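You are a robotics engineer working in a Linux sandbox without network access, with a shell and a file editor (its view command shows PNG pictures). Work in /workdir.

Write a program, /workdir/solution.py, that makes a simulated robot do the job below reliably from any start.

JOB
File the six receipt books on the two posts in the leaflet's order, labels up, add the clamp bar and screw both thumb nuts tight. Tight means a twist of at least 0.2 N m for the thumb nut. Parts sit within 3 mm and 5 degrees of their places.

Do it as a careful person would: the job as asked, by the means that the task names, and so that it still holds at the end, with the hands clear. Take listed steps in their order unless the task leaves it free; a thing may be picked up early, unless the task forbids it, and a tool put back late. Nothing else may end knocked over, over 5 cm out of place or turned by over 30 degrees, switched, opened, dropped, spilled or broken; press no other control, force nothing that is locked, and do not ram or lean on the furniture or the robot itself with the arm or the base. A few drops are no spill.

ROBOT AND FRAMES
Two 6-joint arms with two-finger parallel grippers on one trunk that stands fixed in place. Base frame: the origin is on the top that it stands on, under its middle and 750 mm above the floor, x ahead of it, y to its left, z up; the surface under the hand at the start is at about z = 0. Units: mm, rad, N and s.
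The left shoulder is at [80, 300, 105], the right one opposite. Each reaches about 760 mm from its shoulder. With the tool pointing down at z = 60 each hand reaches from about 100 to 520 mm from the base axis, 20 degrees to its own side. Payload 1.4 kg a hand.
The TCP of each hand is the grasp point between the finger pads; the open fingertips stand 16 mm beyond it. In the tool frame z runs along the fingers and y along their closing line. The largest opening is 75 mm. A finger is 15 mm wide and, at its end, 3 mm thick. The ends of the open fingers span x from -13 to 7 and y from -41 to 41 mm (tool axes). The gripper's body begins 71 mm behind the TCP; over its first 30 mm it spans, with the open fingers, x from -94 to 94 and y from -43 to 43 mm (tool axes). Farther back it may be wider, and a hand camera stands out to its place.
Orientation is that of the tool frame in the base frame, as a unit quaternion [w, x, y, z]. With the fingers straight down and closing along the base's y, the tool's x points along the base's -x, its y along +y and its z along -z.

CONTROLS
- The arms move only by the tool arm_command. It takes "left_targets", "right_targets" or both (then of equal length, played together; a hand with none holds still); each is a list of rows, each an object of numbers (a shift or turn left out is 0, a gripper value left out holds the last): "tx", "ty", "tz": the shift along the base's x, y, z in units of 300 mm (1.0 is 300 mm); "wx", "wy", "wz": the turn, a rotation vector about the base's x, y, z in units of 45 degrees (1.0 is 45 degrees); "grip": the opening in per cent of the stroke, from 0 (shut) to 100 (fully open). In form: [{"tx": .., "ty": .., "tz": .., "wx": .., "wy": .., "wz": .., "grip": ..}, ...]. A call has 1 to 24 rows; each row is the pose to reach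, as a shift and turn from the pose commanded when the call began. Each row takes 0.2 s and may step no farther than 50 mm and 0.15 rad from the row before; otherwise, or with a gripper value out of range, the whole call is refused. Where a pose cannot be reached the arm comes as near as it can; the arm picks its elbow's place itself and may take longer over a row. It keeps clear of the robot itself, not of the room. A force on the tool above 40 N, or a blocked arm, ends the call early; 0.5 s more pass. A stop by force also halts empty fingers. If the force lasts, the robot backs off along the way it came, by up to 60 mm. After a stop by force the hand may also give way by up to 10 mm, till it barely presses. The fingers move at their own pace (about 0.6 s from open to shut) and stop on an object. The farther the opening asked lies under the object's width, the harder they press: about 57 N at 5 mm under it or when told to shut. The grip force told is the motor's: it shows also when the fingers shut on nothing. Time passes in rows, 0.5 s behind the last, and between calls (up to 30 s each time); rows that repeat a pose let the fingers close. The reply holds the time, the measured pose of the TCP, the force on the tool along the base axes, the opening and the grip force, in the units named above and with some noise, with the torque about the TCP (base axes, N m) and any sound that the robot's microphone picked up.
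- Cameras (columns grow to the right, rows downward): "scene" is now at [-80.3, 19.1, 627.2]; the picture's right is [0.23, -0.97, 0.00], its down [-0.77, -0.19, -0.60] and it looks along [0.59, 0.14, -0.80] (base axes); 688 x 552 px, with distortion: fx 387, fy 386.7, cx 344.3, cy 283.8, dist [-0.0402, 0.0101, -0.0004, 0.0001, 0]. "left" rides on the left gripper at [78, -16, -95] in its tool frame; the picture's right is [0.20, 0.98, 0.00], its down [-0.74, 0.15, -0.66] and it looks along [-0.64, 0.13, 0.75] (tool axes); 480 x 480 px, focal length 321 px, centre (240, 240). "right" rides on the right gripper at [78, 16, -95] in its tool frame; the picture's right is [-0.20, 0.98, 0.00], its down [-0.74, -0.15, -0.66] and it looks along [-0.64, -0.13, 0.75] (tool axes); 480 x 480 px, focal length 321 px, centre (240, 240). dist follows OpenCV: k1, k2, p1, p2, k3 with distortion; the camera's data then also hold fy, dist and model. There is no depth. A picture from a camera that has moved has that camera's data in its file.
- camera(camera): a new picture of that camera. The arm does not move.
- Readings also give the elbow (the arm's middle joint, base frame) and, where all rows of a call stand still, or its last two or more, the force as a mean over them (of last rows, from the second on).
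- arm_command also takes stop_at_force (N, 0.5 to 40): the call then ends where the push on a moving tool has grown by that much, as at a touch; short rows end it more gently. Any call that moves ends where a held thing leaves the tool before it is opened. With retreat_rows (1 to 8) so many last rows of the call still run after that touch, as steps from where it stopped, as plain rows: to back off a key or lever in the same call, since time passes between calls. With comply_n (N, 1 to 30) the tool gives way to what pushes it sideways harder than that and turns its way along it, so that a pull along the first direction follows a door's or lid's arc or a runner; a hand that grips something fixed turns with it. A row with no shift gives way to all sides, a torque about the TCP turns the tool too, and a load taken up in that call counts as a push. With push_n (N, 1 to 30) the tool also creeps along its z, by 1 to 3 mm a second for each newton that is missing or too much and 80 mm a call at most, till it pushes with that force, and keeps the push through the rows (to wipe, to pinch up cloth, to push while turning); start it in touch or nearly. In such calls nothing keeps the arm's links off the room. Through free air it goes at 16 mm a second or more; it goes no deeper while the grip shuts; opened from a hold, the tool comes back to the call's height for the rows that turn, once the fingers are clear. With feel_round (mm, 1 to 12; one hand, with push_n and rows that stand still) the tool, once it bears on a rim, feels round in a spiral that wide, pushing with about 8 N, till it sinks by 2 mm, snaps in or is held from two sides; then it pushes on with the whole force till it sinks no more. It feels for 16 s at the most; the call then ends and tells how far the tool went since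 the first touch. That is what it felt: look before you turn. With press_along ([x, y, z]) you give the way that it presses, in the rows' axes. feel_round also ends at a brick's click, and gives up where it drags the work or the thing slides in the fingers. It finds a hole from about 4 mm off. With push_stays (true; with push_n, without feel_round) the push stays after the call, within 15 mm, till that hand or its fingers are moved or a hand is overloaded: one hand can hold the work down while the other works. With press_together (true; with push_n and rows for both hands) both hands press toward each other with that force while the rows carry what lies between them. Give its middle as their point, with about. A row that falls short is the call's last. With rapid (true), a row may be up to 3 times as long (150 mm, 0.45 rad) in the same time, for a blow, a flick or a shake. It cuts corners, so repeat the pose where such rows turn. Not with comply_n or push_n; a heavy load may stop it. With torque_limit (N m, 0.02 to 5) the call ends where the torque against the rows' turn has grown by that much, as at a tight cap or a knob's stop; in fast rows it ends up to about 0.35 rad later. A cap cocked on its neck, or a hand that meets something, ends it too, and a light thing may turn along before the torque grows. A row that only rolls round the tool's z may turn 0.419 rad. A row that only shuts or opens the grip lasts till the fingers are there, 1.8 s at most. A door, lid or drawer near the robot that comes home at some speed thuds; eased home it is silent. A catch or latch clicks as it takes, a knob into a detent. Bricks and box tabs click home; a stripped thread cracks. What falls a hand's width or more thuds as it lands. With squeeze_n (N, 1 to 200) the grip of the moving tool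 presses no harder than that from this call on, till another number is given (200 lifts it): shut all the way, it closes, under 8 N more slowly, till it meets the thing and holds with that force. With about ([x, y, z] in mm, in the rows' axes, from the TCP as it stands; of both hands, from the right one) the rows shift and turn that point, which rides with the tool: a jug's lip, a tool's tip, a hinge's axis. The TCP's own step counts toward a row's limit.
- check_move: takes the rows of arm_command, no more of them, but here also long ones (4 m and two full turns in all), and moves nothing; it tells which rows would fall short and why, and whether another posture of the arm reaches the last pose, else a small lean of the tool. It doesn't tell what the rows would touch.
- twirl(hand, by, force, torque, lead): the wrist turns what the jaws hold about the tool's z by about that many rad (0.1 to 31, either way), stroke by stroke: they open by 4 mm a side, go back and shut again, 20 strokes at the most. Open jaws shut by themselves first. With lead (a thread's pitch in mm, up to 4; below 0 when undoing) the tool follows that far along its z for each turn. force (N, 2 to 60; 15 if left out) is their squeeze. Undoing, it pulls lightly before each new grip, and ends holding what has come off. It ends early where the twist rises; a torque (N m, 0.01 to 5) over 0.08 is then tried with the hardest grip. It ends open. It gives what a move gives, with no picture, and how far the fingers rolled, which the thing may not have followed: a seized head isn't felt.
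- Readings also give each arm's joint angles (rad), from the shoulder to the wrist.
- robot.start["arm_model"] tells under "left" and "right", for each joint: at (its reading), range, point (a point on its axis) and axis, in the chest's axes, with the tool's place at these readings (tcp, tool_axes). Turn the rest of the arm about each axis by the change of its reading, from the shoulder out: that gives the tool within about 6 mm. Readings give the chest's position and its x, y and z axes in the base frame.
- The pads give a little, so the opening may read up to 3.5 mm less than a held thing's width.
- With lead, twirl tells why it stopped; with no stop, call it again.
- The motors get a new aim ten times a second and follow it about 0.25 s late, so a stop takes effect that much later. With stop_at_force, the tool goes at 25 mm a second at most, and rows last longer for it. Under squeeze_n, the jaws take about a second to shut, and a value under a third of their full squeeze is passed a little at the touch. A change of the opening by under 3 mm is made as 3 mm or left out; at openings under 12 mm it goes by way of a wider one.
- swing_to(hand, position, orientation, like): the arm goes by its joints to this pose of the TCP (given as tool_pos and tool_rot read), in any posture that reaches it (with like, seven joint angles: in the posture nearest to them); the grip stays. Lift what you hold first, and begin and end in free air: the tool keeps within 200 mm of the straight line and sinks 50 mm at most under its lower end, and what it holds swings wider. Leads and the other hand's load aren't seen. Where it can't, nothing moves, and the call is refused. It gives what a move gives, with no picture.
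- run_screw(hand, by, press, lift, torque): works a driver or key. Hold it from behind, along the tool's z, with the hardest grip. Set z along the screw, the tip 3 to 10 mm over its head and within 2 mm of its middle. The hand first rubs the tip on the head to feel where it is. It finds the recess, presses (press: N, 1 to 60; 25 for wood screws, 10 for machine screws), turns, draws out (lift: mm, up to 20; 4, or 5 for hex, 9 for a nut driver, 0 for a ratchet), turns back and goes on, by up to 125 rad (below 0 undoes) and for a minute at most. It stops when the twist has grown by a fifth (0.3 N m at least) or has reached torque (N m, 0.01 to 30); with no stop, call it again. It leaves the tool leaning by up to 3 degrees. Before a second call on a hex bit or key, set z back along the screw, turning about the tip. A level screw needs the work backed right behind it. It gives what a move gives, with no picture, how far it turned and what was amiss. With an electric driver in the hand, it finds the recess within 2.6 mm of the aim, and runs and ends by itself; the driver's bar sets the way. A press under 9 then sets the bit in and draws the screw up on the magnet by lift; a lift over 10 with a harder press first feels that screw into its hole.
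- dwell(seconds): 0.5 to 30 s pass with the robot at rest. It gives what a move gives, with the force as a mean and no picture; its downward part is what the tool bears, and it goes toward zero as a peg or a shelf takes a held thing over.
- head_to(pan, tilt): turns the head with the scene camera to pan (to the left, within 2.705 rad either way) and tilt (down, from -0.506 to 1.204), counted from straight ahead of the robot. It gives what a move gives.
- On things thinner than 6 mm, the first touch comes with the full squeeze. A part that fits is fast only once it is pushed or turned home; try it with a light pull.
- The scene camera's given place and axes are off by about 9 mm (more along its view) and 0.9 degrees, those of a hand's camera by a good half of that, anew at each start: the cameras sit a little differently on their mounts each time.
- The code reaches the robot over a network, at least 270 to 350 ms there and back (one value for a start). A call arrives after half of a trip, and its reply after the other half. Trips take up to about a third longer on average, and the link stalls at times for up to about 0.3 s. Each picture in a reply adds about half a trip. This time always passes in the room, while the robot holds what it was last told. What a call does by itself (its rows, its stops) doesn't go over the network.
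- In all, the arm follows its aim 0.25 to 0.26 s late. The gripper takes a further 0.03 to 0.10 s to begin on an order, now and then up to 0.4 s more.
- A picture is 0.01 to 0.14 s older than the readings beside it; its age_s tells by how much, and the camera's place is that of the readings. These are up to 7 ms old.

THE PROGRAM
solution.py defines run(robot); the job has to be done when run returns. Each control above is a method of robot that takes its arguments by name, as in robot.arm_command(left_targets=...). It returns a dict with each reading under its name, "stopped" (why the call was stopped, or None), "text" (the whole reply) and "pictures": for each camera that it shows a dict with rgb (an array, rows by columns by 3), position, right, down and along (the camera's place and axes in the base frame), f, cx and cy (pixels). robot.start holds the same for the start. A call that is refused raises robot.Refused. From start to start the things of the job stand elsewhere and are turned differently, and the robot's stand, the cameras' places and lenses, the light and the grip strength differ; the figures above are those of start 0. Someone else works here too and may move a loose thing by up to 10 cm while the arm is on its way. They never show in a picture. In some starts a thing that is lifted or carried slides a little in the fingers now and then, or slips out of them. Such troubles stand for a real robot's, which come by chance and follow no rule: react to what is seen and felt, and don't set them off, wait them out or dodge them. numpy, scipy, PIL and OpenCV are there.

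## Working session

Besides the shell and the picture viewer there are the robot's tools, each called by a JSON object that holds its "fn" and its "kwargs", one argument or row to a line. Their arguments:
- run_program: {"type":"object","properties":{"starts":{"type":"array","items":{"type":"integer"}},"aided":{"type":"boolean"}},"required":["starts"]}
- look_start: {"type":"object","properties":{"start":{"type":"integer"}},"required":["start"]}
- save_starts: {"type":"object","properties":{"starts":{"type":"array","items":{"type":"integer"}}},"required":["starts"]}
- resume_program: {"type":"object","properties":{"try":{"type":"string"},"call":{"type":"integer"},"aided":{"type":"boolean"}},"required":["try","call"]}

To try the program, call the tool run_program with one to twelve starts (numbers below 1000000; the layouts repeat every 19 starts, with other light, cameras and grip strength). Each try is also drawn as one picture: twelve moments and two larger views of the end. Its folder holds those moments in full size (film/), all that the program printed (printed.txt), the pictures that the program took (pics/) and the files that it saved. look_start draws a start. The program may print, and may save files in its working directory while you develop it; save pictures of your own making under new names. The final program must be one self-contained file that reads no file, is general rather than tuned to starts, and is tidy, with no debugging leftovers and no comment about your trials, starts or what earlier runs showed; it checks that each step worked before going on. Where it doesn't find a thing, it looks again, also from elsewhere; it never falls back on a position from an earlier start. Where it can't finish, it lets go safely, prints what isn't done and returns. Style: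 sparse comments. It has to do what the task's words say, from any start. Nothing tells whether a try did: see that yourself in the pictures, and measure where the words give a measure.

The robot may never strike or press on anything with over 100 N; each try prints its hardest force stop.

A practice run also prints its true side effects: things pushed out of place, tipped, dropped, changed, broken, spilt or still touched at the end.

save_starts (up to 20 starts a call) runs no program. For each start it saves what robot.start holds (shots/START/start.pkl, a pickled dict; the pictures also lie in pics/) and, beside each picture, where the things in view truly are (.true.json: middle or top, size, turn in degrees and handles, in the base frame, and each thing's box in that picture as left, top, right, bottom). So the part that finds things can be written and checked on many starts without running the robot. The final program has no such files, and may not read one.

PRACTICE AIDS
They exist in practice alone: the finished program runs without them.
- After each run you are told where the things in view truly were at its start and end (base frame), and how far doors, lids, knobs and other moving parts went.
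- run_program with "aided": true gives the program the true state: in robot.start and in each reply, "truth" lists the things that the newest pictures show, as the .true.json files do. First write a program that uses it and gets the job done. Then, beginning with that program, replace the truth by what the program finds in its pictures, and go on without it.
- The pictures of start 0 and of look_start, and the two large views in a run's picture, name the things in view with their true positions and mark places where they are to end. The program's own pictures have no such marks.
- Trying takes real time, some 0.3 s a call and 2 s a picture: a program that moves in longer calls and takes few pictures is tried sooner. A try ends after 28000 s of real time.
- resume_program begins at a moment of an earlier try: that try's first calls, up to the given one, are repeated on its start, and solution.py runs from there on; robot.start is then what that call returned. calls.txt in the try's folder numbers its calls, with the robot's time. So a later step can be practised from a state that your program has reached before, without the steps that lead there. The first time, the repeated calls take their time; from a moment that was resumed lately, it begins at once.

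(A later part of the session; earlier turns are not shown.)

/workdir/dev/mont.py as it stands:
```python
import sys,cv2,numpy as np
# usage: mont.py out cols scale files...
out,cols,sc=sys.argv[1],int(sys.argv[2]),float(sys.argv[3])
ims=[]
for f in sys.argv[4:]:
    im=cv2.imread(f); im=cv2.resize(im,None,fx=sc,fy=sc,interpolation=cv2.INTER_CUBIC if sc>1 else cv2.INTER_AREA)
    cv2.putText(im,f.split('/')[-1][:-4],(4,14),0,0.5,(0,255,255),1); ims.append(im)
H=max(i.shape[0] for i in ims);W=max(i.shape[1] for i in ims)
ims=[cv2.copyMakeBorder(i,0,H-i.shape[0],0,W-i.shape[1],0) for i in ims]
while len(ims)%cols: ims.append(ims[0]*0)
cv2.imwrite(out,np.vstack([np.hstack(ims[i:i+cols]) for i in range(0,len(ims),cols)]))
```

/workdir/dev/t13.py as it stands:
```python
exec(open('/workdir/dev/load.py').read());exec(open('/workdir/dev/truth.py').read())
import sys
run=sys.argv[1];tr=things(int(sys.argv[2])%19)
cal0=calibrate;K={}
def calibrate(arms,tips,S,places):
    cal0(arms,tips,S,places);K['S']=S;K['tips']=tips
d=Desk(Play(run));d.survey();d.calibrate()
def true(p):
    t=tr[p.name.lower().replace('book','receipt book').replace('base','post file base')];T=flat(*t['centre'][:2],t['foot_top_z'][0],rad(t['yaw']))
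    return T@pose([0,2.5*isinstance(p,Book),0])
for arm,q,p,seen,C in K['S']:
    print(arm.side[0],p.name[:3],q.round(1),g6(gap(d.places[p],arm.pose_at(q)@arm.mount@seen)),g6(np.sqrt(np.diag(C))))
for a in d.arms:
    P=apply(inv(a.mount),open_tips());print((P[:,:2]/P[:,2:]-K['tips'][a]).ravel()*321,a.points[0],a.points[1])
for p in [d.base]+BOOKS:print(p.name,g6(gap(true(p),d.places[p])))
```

```bash
cd /workdir; sed -i 's/^fit(100);.*/fit(100);fit(.4);fit(.4,False,True)/' dev/t14.py; for s in 23 25 26 30 35 36; do echo $s; python3 dev/t14.py 010_start$s $s | cut -c1-190; done
```

```text
23
left 100 False False cost 103 [ 0.18  0.09 -0.46 -1.69  1.76 -1.11] [ 0.4 -2.   0.7 -0.1  0.1  0.1] [-0. -0. -0.] [-0. -0. -0.] part0 [8.67 5.09] [1.5  7.94]
right 100 False False cost 159 [ 0.23 -0.39  0.53 -0.14  0.89  0.27] [-5.2 -2.   5.6  0.   0.1  0.3] [-0. -0. -0.] [0. 0. 0.] part0 [-2.32 -2.29] [0.98 6.06]
left 0.4 False False cost 159 [ 1.36 -1.02  0.59 -1.24  1.61 -0.77] [ 0.4 -2.4  1.6 -0.3 -0.1 -0.1] [-0.  0.  0.] [-0. -0.  0.] part0 [ 0.53 -0.45] [0.3 0.3]
right 0.4 False False cost 170 [ 0.45 -0.01  0.13 -0.16  0.79  0.15] [-5.2 -2.   5.3  0.   0.1  0.3] [-0. -0. -0.] [0. 0. 0.] part0 [-0.4  -0.29] [0.29 0.29]
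left 0.4 False True cost 105 [ 0.65 -0.07 -1.2  -0.76  1.75 -1.1 ] [ 0.4 -2.   0.7 -0.1  0.1  0.1] [-0. -0. -0.] [-7.38 -2.23 -4.  ] part0 [0.05 0.22] [0.31 0.32]
right 0.4 False True cost 163 [ 0.61 -0.33  0.81 -0.46  0.8   0.24] [-5.3 -1.9  5.5  0.   0.1  0.3] [-0. -0. -0.] [ 2.09 -0.17  1.59] part0 [-0.23 -0.23] [0.3 0.3]
25
left 100 False False cost 114 [-0.24  0.08  0.27  1.09 -0.25  1.34] [ 4.8  0.2 -3.5  0.1  0.4  0.6] [-0. -0. -0.] [ 0. -0.  0.] part0 [-4.86  0.89] [2.87 8.79]
right 100 False False cost 85 [-0.02  0.17 -0.3  -0.87 -0.69 -0.06] [ 1.6 -1.3  2.9 -0.2  0.2 -0.3] [-0. -0. -0.] [-0. -0.  0.] part0 [4.15 0.85] [0.87 7.33]
left 0.4 False False cost 179 [-0.42  0.7  -0.41  0.88 -0.14  1.21] [ 4.8  0.3 -4.   0.1  0.5  0.6] [-0. -0. -0.] [ 0.  0. -0.] part0 [-0.34  0.6 ] [0.29 0.29]
right 0.4 False False cost 133 [ 0.03 -0.23  0.03 -0.42 -0.47  0.23] [ 1.7 -1.4  3.5 -0.2 -0.  -0.2] [-0. -0. -0.] [-0. -0. -0.] part0 [0.2  0.12] [0.29 0.29]
left 0.4 False True cost 129 [ 0.09  0.11  0.09  1.3  -0.32  1.32] [ 4.9  0.1 -3.6  0.   0.4  0.6] [-0. -0. -0.] [ 6.12  1.74 -0.69] part0 [0.12 0.22] [0.3 0.3]
right 0.4 False True cost 95 [-0.19  0.25 -0.15 -1.08 -0.85 -0.01] [ 1.6 -1.   3.  -0.1  0.2 -0.3] [-0. -0. -0.] [-4.44 -0.9   1.1 ] part0 [-0.02 -0.18] [0.3 0.3]
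26
left 100 False False cost 124 [-0.08  0.38  0.31  2.82  0.86  0.22] [-0.1 -0.7 -1.4  0.1 -0.1  0.1] [-0. -0. -0.] [ 0. -0. -0.] part0 [-12.98   4.49] [2.99 8.42]
right 100 False False cost 98 [-0.01  0.14 -0.59 -1.77  0.07 -0.77] [-7.  -2.6  5.  -0.2 -0.3 -0. ] [-0. -0. -0.] [-0.  0.  0.] part0 [ 8.59 -1.13] [1.03 7.78]
left 0.4 False False cost 316 [-0.54  2.02 -1.7   2.22  0.4  -0.38] [-1.3 -1.8 -1.7 -0.3  0.3  0. ] [-0. -0. -0.] [ 0. -0. -0.] part0 [-0.41  0.68] [0.32 0.32]
right 0.4 False False cost 216 [ 0.76 -0.81  0.32 -0.93  0.26 -0.51] [-6.7 -3.   5.9 -0.4 -0.7  0. ] [-0. -0. -0.] [-0. -0. -0.] part0 [-0.1   0.44] [0.3 0.3]
left 0.4 False True cost 148 [ 0.34  0.21 -0.88  4.23  0.56  0.16] [ 0.2 -1.2 -1.2 -0.1 -0.3 -0. ] [-0. -0. -0.] [14.95 -0.95 -6.39] part0 [-0.31  0.19] [0.31 0.31]
right 0.4 False True cost 108 [ 0.2   0.18 -1.08 -1.32 -0.1  -0.82] [-7.1 -2.4  5.  -0.1 -0.3  0. ] [-0. -0. -0.] [-9.24 -0.75 -1.97] part0 [-0.32  0.03] [0.31 0.31]
30
left 100 False False cost 62 [ 0.05 -0.46  0.29 -1.2   0.88  0.44] [-4.  -6.3  7.1  0.4  0.2 -0.1] [-0.  0. -0.] [-0. -0.  0.] part0 [1.14 1.93] [1.71 3.96]
right 100 False False cost 121 [-0.22  0.33  0.01  1.4   1.61  0.04] [-4.2 -4.5 -4.6 -0.6  0.3  0. ] [-0. -0. -0.] [0. 0. 0.] part0 [-3.64 -6.1 ] [4.67 6.22]
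left 0.4 False False cost 92 [ 0.35 -0.98  0.75 -0.8   0.65  0.46] [-3.9 -6.7  7.6  0.2  0.  -0.2] [-0.  0. -0.] [-0.  0. -0.] part0 [-0.47 -0.02] [0.37 0.36]
right 0.4 False False cost 176 [ 0.31  1.15 -0.94  1.2   1.74  0.22] [-4.5 -4.6 -5.  -0.7  0.5  0.1] [-0. -0. -0.] [ 0.  0. -0.] part0 [-0.4  -0.29] [0.31 0.32]
left 0.4 False True cost 74 [ 0.49 -0.64 -0.93  0.26  0.79  0.55] [-3.8 -6.5  7.1  0.3  0.1 -0.1] [-0. -0. -0.] [-2.98  0.36 -6.37] part0 [-0.42  0.15] [0.37 0.37]
right 0.4 False True cost 141 [ 0.53  0.45 -1.11  2.36  1.4   0.16] [-4.1 -4.2 -4.7 -0.5  0.3  0.1] [-0. -0. -0.] [ 5.88  1.35 -4.42] part0 [-0.04 -0.21] [0.31 0.32]
35
left 100 False False cost 144 [-0.32 -0.54  0.92  1.41  1.89  5.12] [-0.5 -1.1 -0.5  0.4 -0.3 -0.1] [-0. -0. -0.] [ 0. -0. -0.] part0 [-11.19   2.24] [2.04 3.51]
right 100 False False cost 86 [0.01 0.14 0.33 2.35 1.35 2.34] [-2.9  3.9  7.2  0.2  0.1 -0.5] [-0. -0. -0.] [0. 0. 0.] part0 [-12.73  -2.49] [1.08 6.92]
left 0.4 False False cost 225 [-0.09  1.21 -1.33  2.08  1.5   4.56] [-0.1 -1.4 -0.4  0.3 -0.5 -0.2] [-0. -0. -0.] [ 0.  0. -0.] part0 [-0.23 -0.11] [0.38 0.38]
right 0.4 False False cost 298 [ 0.14  1.33 -1.18  1.61  1.02  2.13] [-4.   3.9  6.7  0.2  0.6 -0.5] [ 0. -0. -0.] [ 0. -0. -0.] part0 [-0.54 -0.2 ] [0.32 0.32]
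left 0.4 False True cost 157 [ 0.91 -0.91  0.16  2.62  1.81  5.22] [-0.4 -1.3 -0.4  0.4 -0.3 -0.1] [-0. -0. -0.] [10.95  0.91 -5.51] part0 [-0.24  0.05] [0.37 0.38]
right 0.4 False True cost 99 [0.69 0.19 0.09 2.54 1.11 2.36] [-2.8  4.3  7.2  0.3  0.  -0.4] [-0. -0. -0.] [11.73 -1.86 -0.88] part0 [-0.25 -0.08] [0.3 0.3]
36
left 100 False False cost 120 [-0.1  -0.6   1.07  0.59  1.54  0.4 ] [ 3.6 -3.3 -2.4 -0.2  0.3  0.3] [-0. -0. -0.] [ 0. -0.  0.] part0 [-8.11  6.22] [2.36 8.75]
right 100 False False cost 120 [ 0.18  0.81 -0.62  0.84  2.14  1.03] [-2.4  3.2  0.1 -0.3 -0.2 -0.1] [-0. -0. -0.] [-0.  0.  0.] part0 [ 0.01 -5.92] [4.44 7.11]
left 0.4 False False cost 236 [ 1.04  0.57 -0.19  0.57  1.59  0.51] [ 3.7 -3.4 -2.5 -0.2  0.3  0.2] [ 0. -0. -0.] [ 0. -0.  0.] part0 [-0.46  0.45] [0.29 0.32]
right 0.4 False False cost 143 [ 0.76  1.24 -1.15  0.82  1.95  1.06] [-2.4  3.5 -0.2 -0.2 -0.1 -0.1] [-0. -0. -0.] [0. 0. 0.] part0 [-0.24 -0.43] [0.3 0.3]
left 0.4 False True cost 124 [ 0.83 -0.63  1.37  0.33  1.51  0.46] [ 3.5 -3.4 -2.3 -0.2  0.3  0.3] [-0. -0. -0.] [ 6.94 -0.12  1.31] part0 [0.05 0.16] [0.3  0.31]
right 0.4 False True cost 138 [ 0.78  1.04 -1.08  1.06  2.    1.03] [-2.3  3.4 -0.1 -0.3 -0.1 -0.1] [-0. -0. -0.] [ 1.08  1.33 -0.74] part0 [-0.24 -0.27] [0.31 0.31]
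```

```bash
cd /workdir; ls runs/010_start30/film; ls runs/010_start30/pics | grep png | tr '\n' ' '; python3 - <<'E'
import json
for s in (11,0):
  for t in json.load(open(f'/workdir/shots/{s}/pics/000_scene.true.json'))['things']:
    if 'file' in t['name'] and 'base' not in t['name']:print(t)
E
python3 dev/mont.py pics/a.png 2 1 runs/010_start30/pics/000_scene.png $(ls runs/010_start30/pics/*scene.png | tail -1)
```

```text
00_0s.png
01_9s.png
02_14s.png
03_26s.png
04_40s.png
05_45s.png
06_60s.png
07_67s.png
08_79s.png
09_91s.png
10_97s.png
11_107s.png
000_left.png 000_right.png 000_scene.png 005_scene.png 008_left.png 010_left.png 013_left.png 015_left.png 018_left.png 020_left.png 023_left.png 029_right.png 031_right.png 034_right.png 036_right.png 039_right.png 041_right.png 044_right.png 046_right.png 049_right.png 052_right.png 054_right.png 057_right.png 059_right.png 062_right.png 064_right.png 067_right.png 069_right.png 072_right.png {'name': 'file cover', 'centre': [569.0, -541.0, 44.0], 'handles': [[477.0, -643.0, 45.0]], 'moves': 'turns', 'axis': [-0.74, 0.67, 0.0], 'pivot': [664.0, -436.0, 44.0], 'now': -0.0, 'shut_open': [0.0, 178.0], 'box': [520, 146, 614, 248]}
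{'name': 'lever arch file', 'centre': [570.0, -540.0, 23.0], 'size': [330.0, 285.0, 45.0], 'yaw': 138.0, 'tilt': 0, 'foot_top_z': [0.0, 45.0], 'box': [512, 145, 589, 264]}
{'name': 'file cover', 'centre': [476.0, -616.0, 119.0], 'handles': [[553.0, -723.0, 120.0]], 'moves': 'turns', 'axis': [-0.81, -0.59, 0.0], 'pivot': [396.0, -506.0, 119.0], 'now': -0.0, 'shut_open': [0.0, 178.0], 'box': [570, 158, 704, 293]}
{'name': 'file cover', 'centre': [519.0, -591.0, 44.0], 'handles': [[427.0, -693.0, 45.0]], 'moves': 'turns', 'axis': [-0.74, 0.67, 0.0], 'pivot': [614.0, -486.0, 44.0], 'now': -0.0, 'shut_open': [0.0, 178.0], 'box': [614, 213, 707, 326]}
{'name': 'lever arch file', 'centre': [520.0, -590.0, 23.0], 'size': [330.0, 285.0, 45.0], 'yaw': 138.0, 'tilt': 0, 'foot_top_z': [0.0, 45.0], 'box': [600, 213, 692, 347]}
```

View /workdir/pics/a.png

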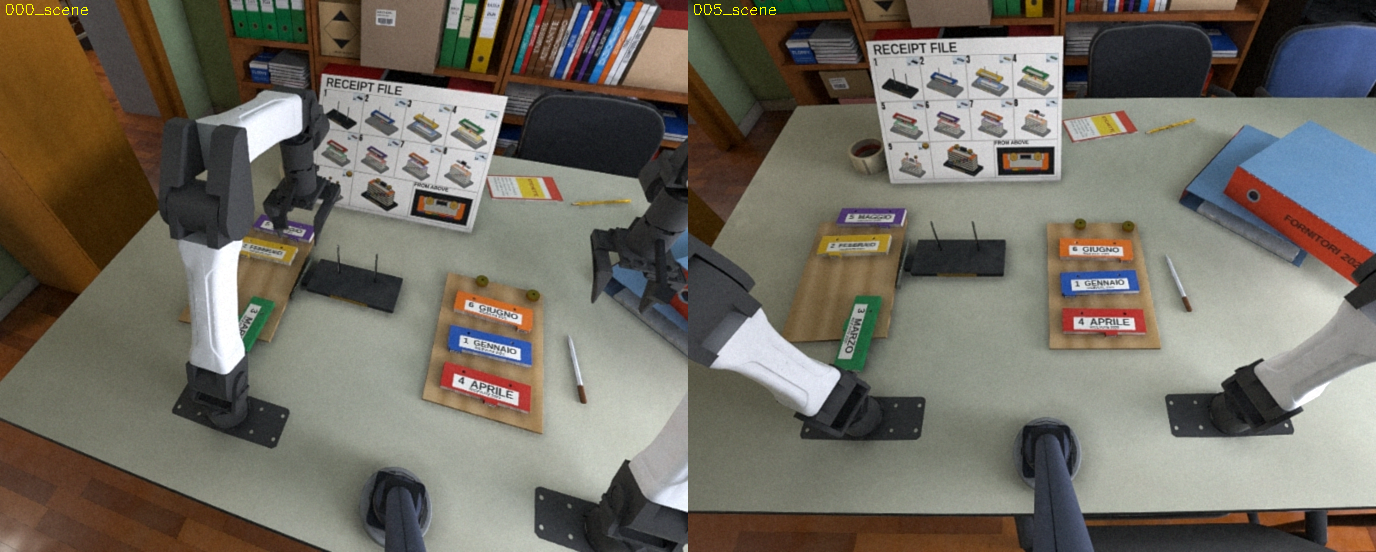

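View /workdir/runs/010_start30/film.png

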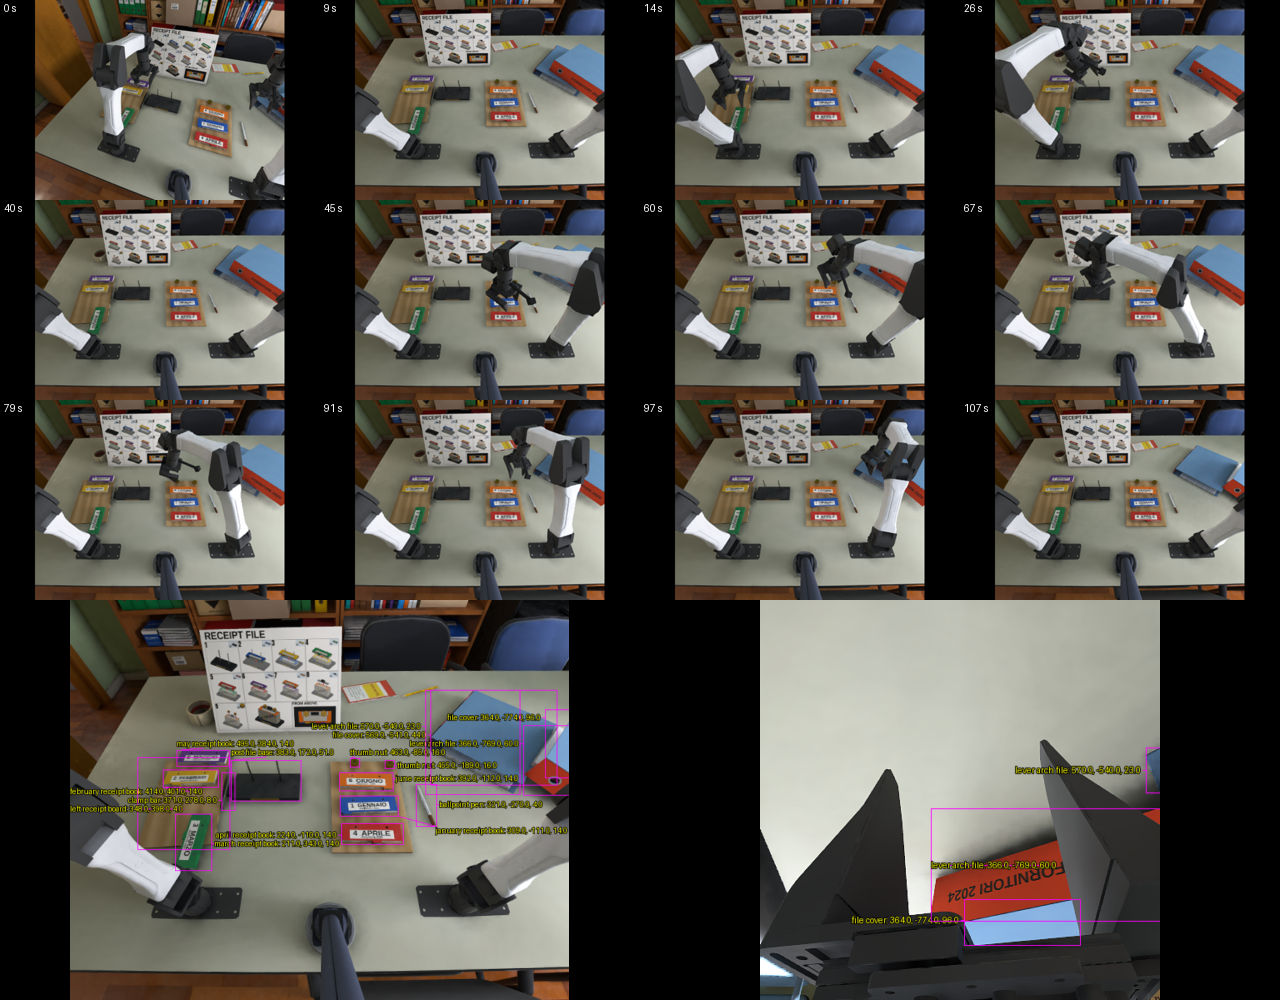

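```bash
cd /workdir && ls . src dev && wc -l src/* dev/* && cat src/10_geom.py src/20_arm.py
```

```text
.:
dev
pics
runs
shots
solution.py
src
start0

dev:
build.sh
cols.py
crop.py
geofit.py
kin0.py
lib0.py
load.py
meas.py
mont.py
rec.py
t1.py
t10.py
t11.py
t12.py
t13.py
t14.py
t2.py
t3.py
t4.py
t5.py
t6.py
t7.py
t8.py
t9.py
truth.py
vis0.py

src:
10_geom.py
20_arm.py
30_vision.py
40_parts.py
50_calib.py
60_desk.py
  100 src/10_geom.py
  179 src/20_arm.py
  288 src/30_vision.py
  200 src/40_parts.py
   77 src/50_calib.py
  175 src/60_desk.py
    3 dev/build.sh
   25 dev/cols.py
   10 dev/crop.py
   22 dev/geofit.py
   49 dev/kin0.py
   42 dev/lib0.py
   55 dev/load.py
   19 dev/meas.py
   11 dev/mont.py
   21 dev/rec.py
   23 dev/t1.py
   16 dev/t10.py
   14 dev/t11.py
   22 dev/t12.py
   15 dev/t13.py
   20 dev/t14.py
   34 dev/t2.py
   27 dev/t3.py
   12 dev/t4.py
   10 dev/t5.py
   29 dev/t6.py
   28 dev/t7.py
   22 dev/t8.py
   30 dev/t9.py
   10 dev/truth.py
   67 dev/vis0.py
 1655 total
"""Files six receipt books on a two-post base, adds the clamp bar and tightens both thumb nuts."""
import itertools

import cv2
import numpy as np
from numpy.linalg import norm
from scipy.optimize import least_squares
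from scipy.spatial.transform import Rotation

rad = np.radians
X, Y, Z = np.eye(3)


def rot(v):
    return cv2.Rodrigues(np.array(v, float))[0]


def rotvec(R):
    return Rotation.from_matrix(R).as_rotvec()


def pose(p=(0, 0, 0), R=None):
    T = np.eye(4)
    T[:3, 3] = p
    if R is not None:
        T[:3, :3] = R
    return T


def turn(v):
    return pose(R=rot(v))


def inv(T):
    return pose(-T[:3, :3].T @ T[:3, 3], T[:3, :3].T)


def apply(T, P):
    return np.asarray(P, float) @ T[:3, :3].T + T[:3, 3]


def nudge(x):
    return pose(x[:3], rot(x[3:6]))


def unit(v):
    return v / (norm(v, axis=-1, keepdims=True) + 1e-12)


def ortho(R):
    U, _, V = np.linalg.svd(R)
    return U @ V


def wrap(a):
    return (a + np.pi) % (2 * np.pi) - np.pi


def yaw_of(T):
    return np.arctan2(T[1, 0], T[0, 0])


def tilt_of(T):
    return np.arccos(np.clip(T[2, 2], -1, 1))


def flat(x, y, z, yaw):
    return pose([x, y, z], rot(Z * yaw))


def gap(A, B):
    """Shift and turn, in the outer frame's axes, that take A to B."""
    return np.r_[B[:3, 3] - A[:3, 3], rotvec(B[:3, :3] @ A[:3, :3].T)]


def moved(T, x):
    return pose(T[:3, 3] + x[:3], rot(x[3:6]) @ T[:3, :3])


def raised(T, dz):
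    return pose(Z * dz) @ T


CORNERS = np.array(list(itertools.product((0, 1), repeat=3)))


def corners(lo, hi):
    return np.where(CORNERS, hi, lo).astype(float)


DOWN = pose(R=np.diag([-1.0, 1.0, -1.0]))


def downward(p, yaw, pitch=0.0):
    """Tool pose with the camera looking toward yaw; a positive pitch leans the fingers that way."""
    return pose(p) @ turn(Z * yaw) @ turn(-Y * pitch) @ DOWN


class Failed(Exception):
    """A step did not work and may be tried anew."""


JOINTS = [0, 1, 3, 4, 5, 6]
OPEN = 75.0
CAMERA_AT = {'left': [77.7, -16.2, -94.7], 'right': [77.7, 16.2, -94.7]}


class Arm:
    """One arm. Poses are true ones: the readings corrected by the calibration."""

    def __init__(self, robot, side):
        self.robot, self.side = robot, side
        start = robot.start
        model, chest = start['arm_model'][side], np.array(start['chest position'])
        self.home = np.array(model['at'])[JOINTS]
        self.limits = np.array(model['range'])[JOINTS]
        self.points = np.array(model['point'])[JOINTS] + chest
        self.axes = unit(np.array(model['axis'])[JOINTS])
        self.tool = pose(np.array(model['tcp']) + chest, ortho(np.array(model['tool_axes']).T))
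        self.foot = self.points[0, :2]
        self.offsets = np.zeros(6)
        self.cast = np.ones(3)
        self.held = {}
        self.note(start)
        camera = camera_pose(start['pictures'][side])
        self.given_mount = pose(CAMERA_AT[side], self.read[:3, :3].T @ camera[:3, :3])
        self.mount = self.given_mount.copy()
        self.camera_shifts = [camera[:3, 3] - (self.read @ self.given_mount)[:3, 3]]

    def chain(self, q):
        """Tool pose at these joint angles, and its Jacobian."""
        T, axes, points = np.eye(4), [], []
        for axis, point, angle in zip(self.axes, self.points, q - self.home):
            axes.append(T[:3, :3] @ axis)
            points.append(apply(T, point))
            R = rot(axis * angle)
            T = T @ pose(point - R @ point, R)
        T, axes = T @ self.tool, np.array(axes)
        return T, np.vstack([np.cross(axes, T[:3, 3] - points).T, axes.T])

    def angles(self, T, q):
        scale = np.array([1, 1, 1, 200, 200, 200])
        for _ in range(16):
            now, J = self.chain(q)
            error, J = gap(now, T) * scale, J * scale[:, None]
            if norm(error) < 0.03:
                return q
            step = np.linalg.solve(J.T @ J + 10 * np.eye(6), J.T @ error)
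            q = q + step * min(1, 0.6 / abs(step).max())
        return None

    def solve(self, T, margin=0.03):
        """Joint angles that reach a true pose, or None."""
        x, y = apply(T, [-44, 0, -165])[:2] - self.foot
        azimuth = np.arctan2(y, x)
        if np.hypot(x, y) > 530:
            return None
        across = rot(Z * azimuth) @ Y
        roll = np.arctan2(T[:3, 0] @ across, T[:3, 1] @ across)
        q = self.home.copy()
        q[0], q[5] = azimuth * np.sign(self.axes[0, 2]), -roll * np.sign(self.axes[5, 2])
        q = self.angles(T, q)
        if q is None:
            return None
        q = q - self.offsets
        return q if self.room(q) > margin else None

    def room(self, q):
        """How far the joints are from their ends and the elbow from straight."""
        return min((q - self.limits[:, 0]).min(), (self.limits[:, 1] - q).min(), (q[2] - 0.35) / 2)

    def reach(self, T, most=50):
        """Joint angles for a pose, with the fingers leaning outward as far as that needs."""
        out = unit(np.r_[T[:2, 3] - self.foot, 0])
        for lean in range(0, most + 1, 3):
            q = self.solve(moved(T, np.r_[0, 0, 0, np.cross(out, Z) * rad(lean)]))
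            if q is not None:
                return q
        return None

    def cramped(self, q):
        """Whether the hand is so near the arm's foot or the head's mast that it may meet them."""
        P = apply(self.pose_at(q), [[0, 0, 0], [-44, 0, -100]])[:, :2]
        return norm(P - self.foot, axis=1).min() < 170 or norm(P, axis=1).min() < 170

    def pose_at(self, q):
        return self.chain(q + self.offsets)[0]

    def note(self, reply):
        def get(name):
            return np.array(reply[f'{self.side}_{name}'], float)

        self.read = pose(get('tool_pos'), Rotation.from_quat(np.roll(get('tool_rot'), -1)).as_matrix())
        rough = get('joint angles')[JOINTS]
        fine = self.angles(self.read, rough)
        self.q = rough if fine is None else fine
        self.opening, self.force = float(get('opening')), get('wrist_force')
        self.reply = reply
        return reply

    @property
    def pose(self):
        return self.pose_at(self.q)

    def targets(self, steps, grip=None):
        rows = []
        for step in steps:
            row = dict(zip(('tx', 'ty', 'tz', 'wx', 'wy', 'wz'), np.r_[step[:3] / 300, step[3:] / rad(45)].tolist()))
            if grip is not None:
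                row['grip'] = float(np.clip(grip / OPEN * 100, 0, 100))
            rows.append(row)
        return {f'{self.side}_targets': rows}

    def rows(self, steps, grip=None, **options):
        """Runs shifts and turns counted from the present command; returns why it was stopped, if it was."""
        try:
            reply = self.note(self.robot.arm_command(**self.targets(steps, grip), **options))
        except self.robot.Refused as refusal:
            return str(refusal)
        return reply['stopped'] or ('out of reach' if 'out of reach' in reply['text'] else None)

    def allows(self, path):
        """Whether the robot finds that the arm keeps clear of its body along these joint angles."""
        steps, count = [np.zeros(6)], 24 // len(path)
        for a, b in zip([self.q] + path, path):
            for i in range(count):
                step = gap(self.read, self.chain(a + (b - a) * (i + 1) / count)[0])
                if norm(step[3:] - steps[-1][3:]) > np.pi:
                    step[3:] -= 2 * np.pi * unit(step[3:])
                steps.append(step)
        return 'fall short' not in self.robot.check_move(**self.targets(steps[1:]))['text']

    def follow(self, path, speed=35, grip=None, **options):
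        """Moves through joint angles at speed mm a row; returns why it was stopped, if it was."""
        poses, last = [], self.q
        for q in path:
            rates = np.array([self.chain(last + (q - last) * s)[1] @ (q - last) for s in (0, 0.5, 1)])
            count = int(max(norm(rates[:, :3], axis=1).max() / speed, norm(rates[:, 3:], axis=1).max() / 0.12)) + 1
            poses += [self.chain(last + (q - last) * (i + 1) / count)[0] for i in range(count)]
            last = q
        for i in range(0, len(poses), 24):
            stopped = self.rows([gap(self.read, T) for T in poses[i:i + 24]], grip, **options)
            if stopped:
                return stopped
        return None

    def glide(self, T, speed=15, **options):
        """Moves in a straight line."""
        start = self.pose
        step = gap(start, T)
        count = int(norm(step[:3]) / 20) + 1
        path = [self.reach(moved(start, step * (i + 1) / count)) for i in range(count)]
        if any(q is None for q in path):
            raise Failed('out of reach')
        return self.follow(path, speed, **options)

    def settle(self, T, tolerance=0.6, passes=4):
        """Works off what friction leaves of a move."""
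        for _ in range(passes):
            error = gap(self.pose, T)
            if norm(error[:3]) > tolerance or norm(error[3:]) > rad(tolerance):
                self.glide(T)

    def grip(self, opening, **options):
        self.rows([np.zeros(6)], opening, **options)

    def look(self):
        picture = self.robot.camera(camera=self.side)['pictures'][self.side]
        camera = camera_pose(picture)
        self.camera_shifts.append(camera[:3, 3] - (self.read @ self.given_mount)[:3, 3])
        read = pose(-np.median(self.camera_shifts, 0)) @ camera @ inv(self.given_mount)
        q = self.angles(read, self.q)
        if q is not None:
            self.read, self.q = read, q
        return picture


def camera_pose(picture):
    return pose(picture['position'], ortho(np.array([picture[k] for k in ('right', 'down', 'along')]).T))
```

```bash
cd /workdir && cat src/30_vision.py
```

```text
DESK_COLOUR = np.array([160.0, 163.0, 140.0])
FINGER_TIP = np.array([5.0, 1.5, 16.0])
FINGER_SECTIONS = [(16, -6, 7, 2.5), (-14, -23, 7, 9), (-62, -75, 8, 30)]


def ramp(x, at, width):
    return np.clip((x - at) / width + 0.5, 0, 1)


def sample(image, uv):
    uv = np.asarray(uv, np.float32)
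    return cv2.remap(image, uv, None, cv2.INTER_LINEAR, borderMode=cv2.BORDER_REPLICATE)


def off_desk_colour(pixels):
    return norm((pixels + 1) / (pixels + 1).sum(-1, keepdims=True) - DESK_COLOUR / DESK_COLOUR.sum(), axis=-1)


class View:
    """A picture with the pose of its camera."""

    def __init__(self, picture, T):
        self.T = T
        self.focal = np.array([picture['f'], picture.get('fy', picture['f'])])
        self.centre = np.array([picture['cx'], picture['cy']]) - 0.5
        self.dist = np.array(picture.get('dist', np.zeros(5)), float)
        self.raw = cv2.GaussianBlur(picture['rgb'].astype(np.float32), (0, 0), 0.6)
        self.size = np.array(self.raw.shape[1::-1])
        self.blocked = np.zeros(self.raw.shape[:2], np.uint8)
        self.solids = {}

    def desk_pixels(self):
        """A sample of the pixels that lie over the work area."""
        v, u = np.mgrid[0:self.size[1]:3, 0:self.size[0]:3].reshape(2, -1)
        keep = (self.blocked[v, u] == 0) & in_work_area(self.ground(np.c_[u, v], 0))
        return self.raw[v[keep], u[keep]]

    def balance(self, cast):
        """Takes out the camera's colour cast and sets the brightness by the desk top."""
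        pixels = self.desk_pixels() * cast
        desk = pixels[(off_desk_colour(pixels) < 0.022) & (pixels.mean(1) > 60)]
        level = DESK_COLOUR.mean() / np.median(desk.mean(1)) if len(desk) > 400 else 1.1
        self.image = self.raw * np.float32(cast * level)
        self.hue, self.saturation, self.value = cv2.split(cv2.cvtColor(self.image / 255, cv2.COLOR_RGB2HSV))
        self.maps = {}
        return self

    @property
    def eye(self):
        return self.T[:3, 3]

    def project(self, P):
        C = (P - self.eye) @ self.T[:3, :3]
        xy = np.clip(C[..., :2] / np.maximum(C[..., 2:], 1), -20, 20)
        if self.dist.any():
            r2 = np.minimum((xy ** 2).sum(-1, keepdims=True), 3)
            xy = xy * (1 + self.dist[0] * r2 + self.dist[1] * r2 ** 2)
        return xy * self.focal + self.centre

    def ground(self, uv, z):
        """Where the pixels' rays meet the height z."""
        xy = (uv - self.centre) / self.focal
        r2 = (xy ** 2).sum(-1, keepdims=True)
        xy = xy / (1 + self.dist[0] * r2 + self.dist[1] * r2 ** 2)
        ray = np.concatenate([xy, np.ones_like(r2)], -1) @ self.T[:3, :3].T
        return self.eye + ray * (z - self.eye[2]) / np.minimum(ray[..., 2:], -1e-3)

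    def visible(self, uv):
        within = ((uv > 3) & (uv < self.size - 4)).all(-1)
        u, v = np.moveaxis(np.clip(np.rint(uv), 0, self.size - 1).astype(int), -1, 0)
        return within & (self.blocked[v, u] == 0)

    def cover(self, P, grow=3):
        hull = cv2.convexHull(np.rint(self.project(P)).astype(np.int32))
        cv2.fillConvexPoly(self.blocked, hull, 1)
        cv2.polylines(self.blocked, [hull], True, 1, 2 * grow + 1)

    def cover_hand(self, tool, opening, grow=3):
        for side in (-1, 1):
            rings = [corners([x0, opening / 2, z], [x1, opening / 2 + thick, z]) * [1, side, 1]
                     for z, x0, x1, thick in FINGER_SECTIONS]
            for pair in zip(rings, rings[1:]):
                self.cover(apply(tool, np.vstack(pair)), grow)
        self.cover(apply(tool, corners([-90, -62, -90], [14, 62, -60])), grow)

    def tinted(self, hue, width, saturation):
        key = (hue, width, saturation)
        if key not in self.maps:
            off = abs((self.hue - hue + 180) % 360 - 180)
            self.maps[key] = np.float32(ramp(-off, -width, 4) * ramp(self.saturation, saturation, 0.1)
                                        * ramp(self.value, 0.09, 0.06))
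        return self.maps[key]

    def dark(self):
        if 'dark' not in self.maps:
            warm = self.image[..., 0] - self.image[..., 2]
            self.maps['dark'] = np.float32(ramp(-self.value, -0.34, 0.14) * ramp(-abs(warm + 4), -22, 12))
        return self.maps['dark']


def in_work_area(P):
    x, y = P[..., 0], abs(P[..., 1])
    return (x > 70) & (np.hypot(x - 60, y - 300) < 580) & (y < 600) & (np.hypot(x - 60, y - 300) > 65)


def colour_cast(views):
    """The channel gains that give the desk top its own colour."""
    pixels = np.vstack([view.desk_pixels() for view in views])
    pixels, cast = pixels[(pixels.mean(1) > 80) & (pixels.mean(1) < 200)], np.ones(3)
    for spread in (0.1, 0.06, 0.04, 0.025, 0.02):
        desk = pixels[off_desk_colour(pixels * cast) < spread]
        if len(desk) > 100:
            cast = np.median(DESK_COLOUR / (desk + 1) * desk.mean(1, keepdims=True), 0) / DESK_COLOUR.mean()
    return cast


# An outline is an array of samples: point, tangent, inward direction, and whether the part's colour ends there.

def line(a, b, inward, spacing=3.0, bounds=True):
    a, b = np.array(a, float), np.array(b, float)
    length = norm(b - a)
    steps = np.linspace(1.5, length - 1.5, max(2, int(length / spacing)))
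    rest = np.r_[(b - a) / length, inward, bounds]
    return np.c_[a + np.outer(steps, rest[:3]), np.tile(rest, (len(steps), 1))]


def ring(centre, radius, outward, count=12, bounds=True):
    a = np.arange(count) * 2 * np.pi / count
    N = np.c_[np.cos(a), np.sin(a), 0 * a]
    return np.c_[centre + radius * N, np.cross(Z, N), N * (1 if outward else -1), np.full(count, bounds)]


def rod_side(a, b, radius, eye, toward, spacing=3.0, bounds=True):
    """The outline of a round rod on the side given by toward."""
    a, b = np.array(a, float), np.array(b, float)
    sight = (eye - a) - unit(b - a) * ((eye - a) @ unit(b - a))
    side = unit(np.cross(b - a, sight))
    side *= 1 if side @ toward >= 0 else -1
    lean = min(radius / norm(sight), 0.9)
    out = side * np.sqrt(1 - lean ** 2) + unit(sight) * lean
    return line(a + radius * out, b + radius * out, -out, spacing, bounds)


def box_outline(lo, hi, bevel, eye, spacing=3.0, bounds=True):
    lo, hi = np.array(lo, float) + bevel, np.array(hi, float) - bevel
    edges = []
    for i in range(3):
        j, k = (i + 1) % 3, (i + 2) % 3
        for sj, sk in itertools.product((-1, 1), repeat=2):
            a, b, toward = lo.copy(), hi.copy(), np.zeros(3)
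            a[j] = b[j] = hi[j] if sj > 0 else lo[j]
            a[k] = b[k] = hi[k] if sk > 0 else lo[k]
            toward[j], toward[k] = sj, sk
            if (sj * (eye[j] - a[j]) > bevel) != (sk * (eye[k] - a[k]) > bevel) and hi[i] - lo[i] > 4:
                edges.append(rod_side(a, b, bevel, eye, toward, spacing, bounds))
    return np.vstack(edges)


def behind(P, eye, lo, hi):
    """Which points a box hides from the eye."""
    d = P - eye + 1e-9
    t0, t1 = (np.array(lo) - eye) / d, (np.array(hi) - eye) / d
    enter, leave = np.minimum(t0, t1).max(1), np.maximum(t0, t1).min(1)
    return (enter < leave) & (enter < 1) & (leave > 0)


def outline_in(view, part, T):
    E = part.outline(apply(inv(T), view.eye))
    for other, S in view.solids.items():
        if other is not part:
            for lo, hi in other.boxes:
                E = E[~behind(apply(inv(S) @ T, E[:, :3]), apply(inv(S), view.eye), lo - 1, hi + 1)]
    return E


def across(view, T, E):
    """The samples' pixels and unit normals that point into the part."""
    uv = view.project(apply(T, E[:, :3]))
    t = unit(view.project(apply(T, E[:, :3] + 0.3 * E[:, 3:6])) - uv)
    n = np.c_[-t[:, 1], t[:, 0]]
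    inward = view.project(apply(T, E[:, :3] + 0.3 * E[:, 6:9])) - uv
    return uv, t, n * np.where((inward * n).sum(1) < 0, -1, 1)[:, None]


def search(view, part, poses, span, step, keep=3):
    """The best of these poses, each shifted over the desk, by how well the part's colour fills its outline."""
    colour = part.colour(view)
    grid = np.arange(-span, span + 0.1, step)
    shifts = np.array([[x, y, 0] for x in grid for y in grid])
    scale = view.focal[0] / norm(poses[0][:3, 3] - view.eye)
    soft = cv2.GaussianBlur(colour, (0, 0), max(0.5, 0.35 * step * scale))
    found = []
    for T in poses:
        E = outline_in(view, part, T)
        E = E[E[:, 9] > 0]
        E = E[::max(1, len(E) // 60)]
        if len(E) < 8:
            continue
        n = across(view, T, E)[2] * max(1.2, min(0.7 * step, 3) * scale)
        uv = view.project(apply(T, E[:, :3]) + shifts[:, None])
        score = np.where(view.visible(uv), sample(soft, uv + n) - sample(soft, uv - n), 0.08).mean(1)
        found.append((score.max(), pose(shifts[score.argmax()]) @ T))
    return sorted(found, key=lambda f: -f[0])[:keep]


def find_edges(view, part, T, reach):
    """For each sample of the outline, the likeliest edge within reach pixels and its weight."""
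    E = outline_in(view, part, T)
    uv, t, n = across(view, T, E)
    seen = view.visible(uv)
    E, uv, t, n = E[seen], uv[seen], t[seen], n[seen]
    if not len(E):
        return E, uv, n, np.zeros(0)
    s = np.arange(-reach - 2, reach + 2.1, 0.5)
    grid = uv[:, None] + s[:, None] * n[:, None]
    profile = sum(sample(view.image, grid + a * t[:, None]) for a in (-1, 0, 1)) / 3
    slope = norm(profile[:, 2:] - profile[:, :-2], axis=2)
    colour = sample(part.colour(view), grid)
    ends = np.where(E[:, 9:] > 0, colour[:, 8:] * (1 - 0.9 * colour[:, :-8]), 1)
    score = slope[:, 3:-3] * ends
    best = (score * np.exp(-0.5 * (s[4:-4] / (reach + 0.5)) ** 2)).argmax(1)
    rows = np.arange(len(E))
    peak = slope[rows[:, None], best[:, None] + np.arange(7)]
    peak = np.maximum(peak - 0.55 * peak.max(1, keepdims=True), 0) + 1e-9
    edge = uv + n * (s[4:-4][best] + 0.5 * (peak @ np.arange(-3, 4)) / peak.sum(1))[:, None]
    return E, edge, n, np.clip((score[rows, best] - 4) / 10, 0, 1) * view.visible(edge)


class Fit:
    """A part's pose fitted to the edges in some views.

    prior is a pose, sigma its spread: shifts (mm) and turns (degrees) in the base's axes."""

    PIXEL_NOISE = 0.6

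    def __init__(self, views, part, T, reaches=(8, 5, 3, 2, 2), prior=None, sigma=(30, 30, 10, 10, 10, 20)):
        prior = T if prior is None else prior
        stiffness = np.diag(1 / np.r_[sigma[:3], rad(sigma[3:])] ** 2)
        for reach in reaches:
            found = [(view,) + find_edges(view, part, T, reach) for view in views]
            strength = np.concatenate([f[4] for f in found])
            for i in range(4):
                r, J = map(np.concatenate, zip(*[self.misfit(T, *f[:4]) for f in found]))
                w = strength / (1 + (r / max(0.7, reach / (1 + i))) ** 2) ** 2
                noise = max(self.PIXEL_NOISE, reach / 3) ** 2
                self.information = J.T @ (J * w[:, None]) / noise
                pull = J.T @ (w * r) / noise + stiffness @ gap(prior, T)
                T = moved(T, -np.linalg.solve(self.information + stiffness, pull))
        self.T, self.count = T, len(r)
        self.samples = np.vstack([f[1] for f in found])
        self.agree = strength * (abs(r) < 1.1)
        self.score = self.agree.sum() / max(self.count, 12)

    @staticmethod
    def misfit(T, view, E, edge, n):
        P = apply(T, E[:, :3])
        uv = view.project(P)
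        grad = np.stack([((view.project(P + 0.05 * axis) - uv) * n).sum(1) for axis in (X, Y, Z)], 1) / 0.05
        return ((uv - edge) * n).sum(1), np.c_[grad, np.cross(P - T[:3, 3], grad)]


def patches(view, part):
    """Desk positions of the colour patches that may be the part."""
    mask = np.uint8((part.colour(view) > 0.5) & (view.blocked == 0))
    mask = cv2.morphologyEx(mask, cv2.MORPH_OPEN, np.ones((3, 3), np.uint8))
    _, labels, stats, middles = cv2.connectedComponentsWithStats(mask)
    found = []
    for label in np.nonzero(stats[1:, 4] >= 16)[0] + 1:
        P = view.ground(middles[label], 15)
        size = stats[label, 4] * (norm(P - view.eye) / view.focal[0]) ** 2 / part.AREA
        if in_work_area(P) and 0.15 < size < 4:
            found.append((abs(np.log(size)), P[:2]))
            if size > 1.6:
                pixels = np.argwhere(labels == label)[:, ::-1]
                along = (pixels - middles[label]) @ np.linalg.svd(pixels - middles[label], False)[2][0]
                found += [(1, view.ground(pixels[half].mean(0), 15)[:2]) for half in (along < 0, along > 0)]
    return [xy for _, xy in sorted(found, key=lambda f: f[0])[:8]]


def match(view, part, xy, keep=4, sigma=(30, 30, 4, 3, 3, 20)):
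    """Fits of the ways the part may lie near xy, best first."""
    found = search(view, part, [pose([*xy, 0]) @ T for T in part.LYING], 8 * part.STEP, part.STEP, keep)
    scale = view.focal[0] / norm(np.r_[xy, 0] - view.eye)
    reaches = (8, 5, 3, 2, 2) if scale * part.STEP > 2.5 else (4, 3, 2, 2)
    fits = [Fit([view], part, T, reaches, sigma=sigma) for filled, T in found if filled > 0.2]
    return sorted(fits, key=lambda fit: -fit.score)
```

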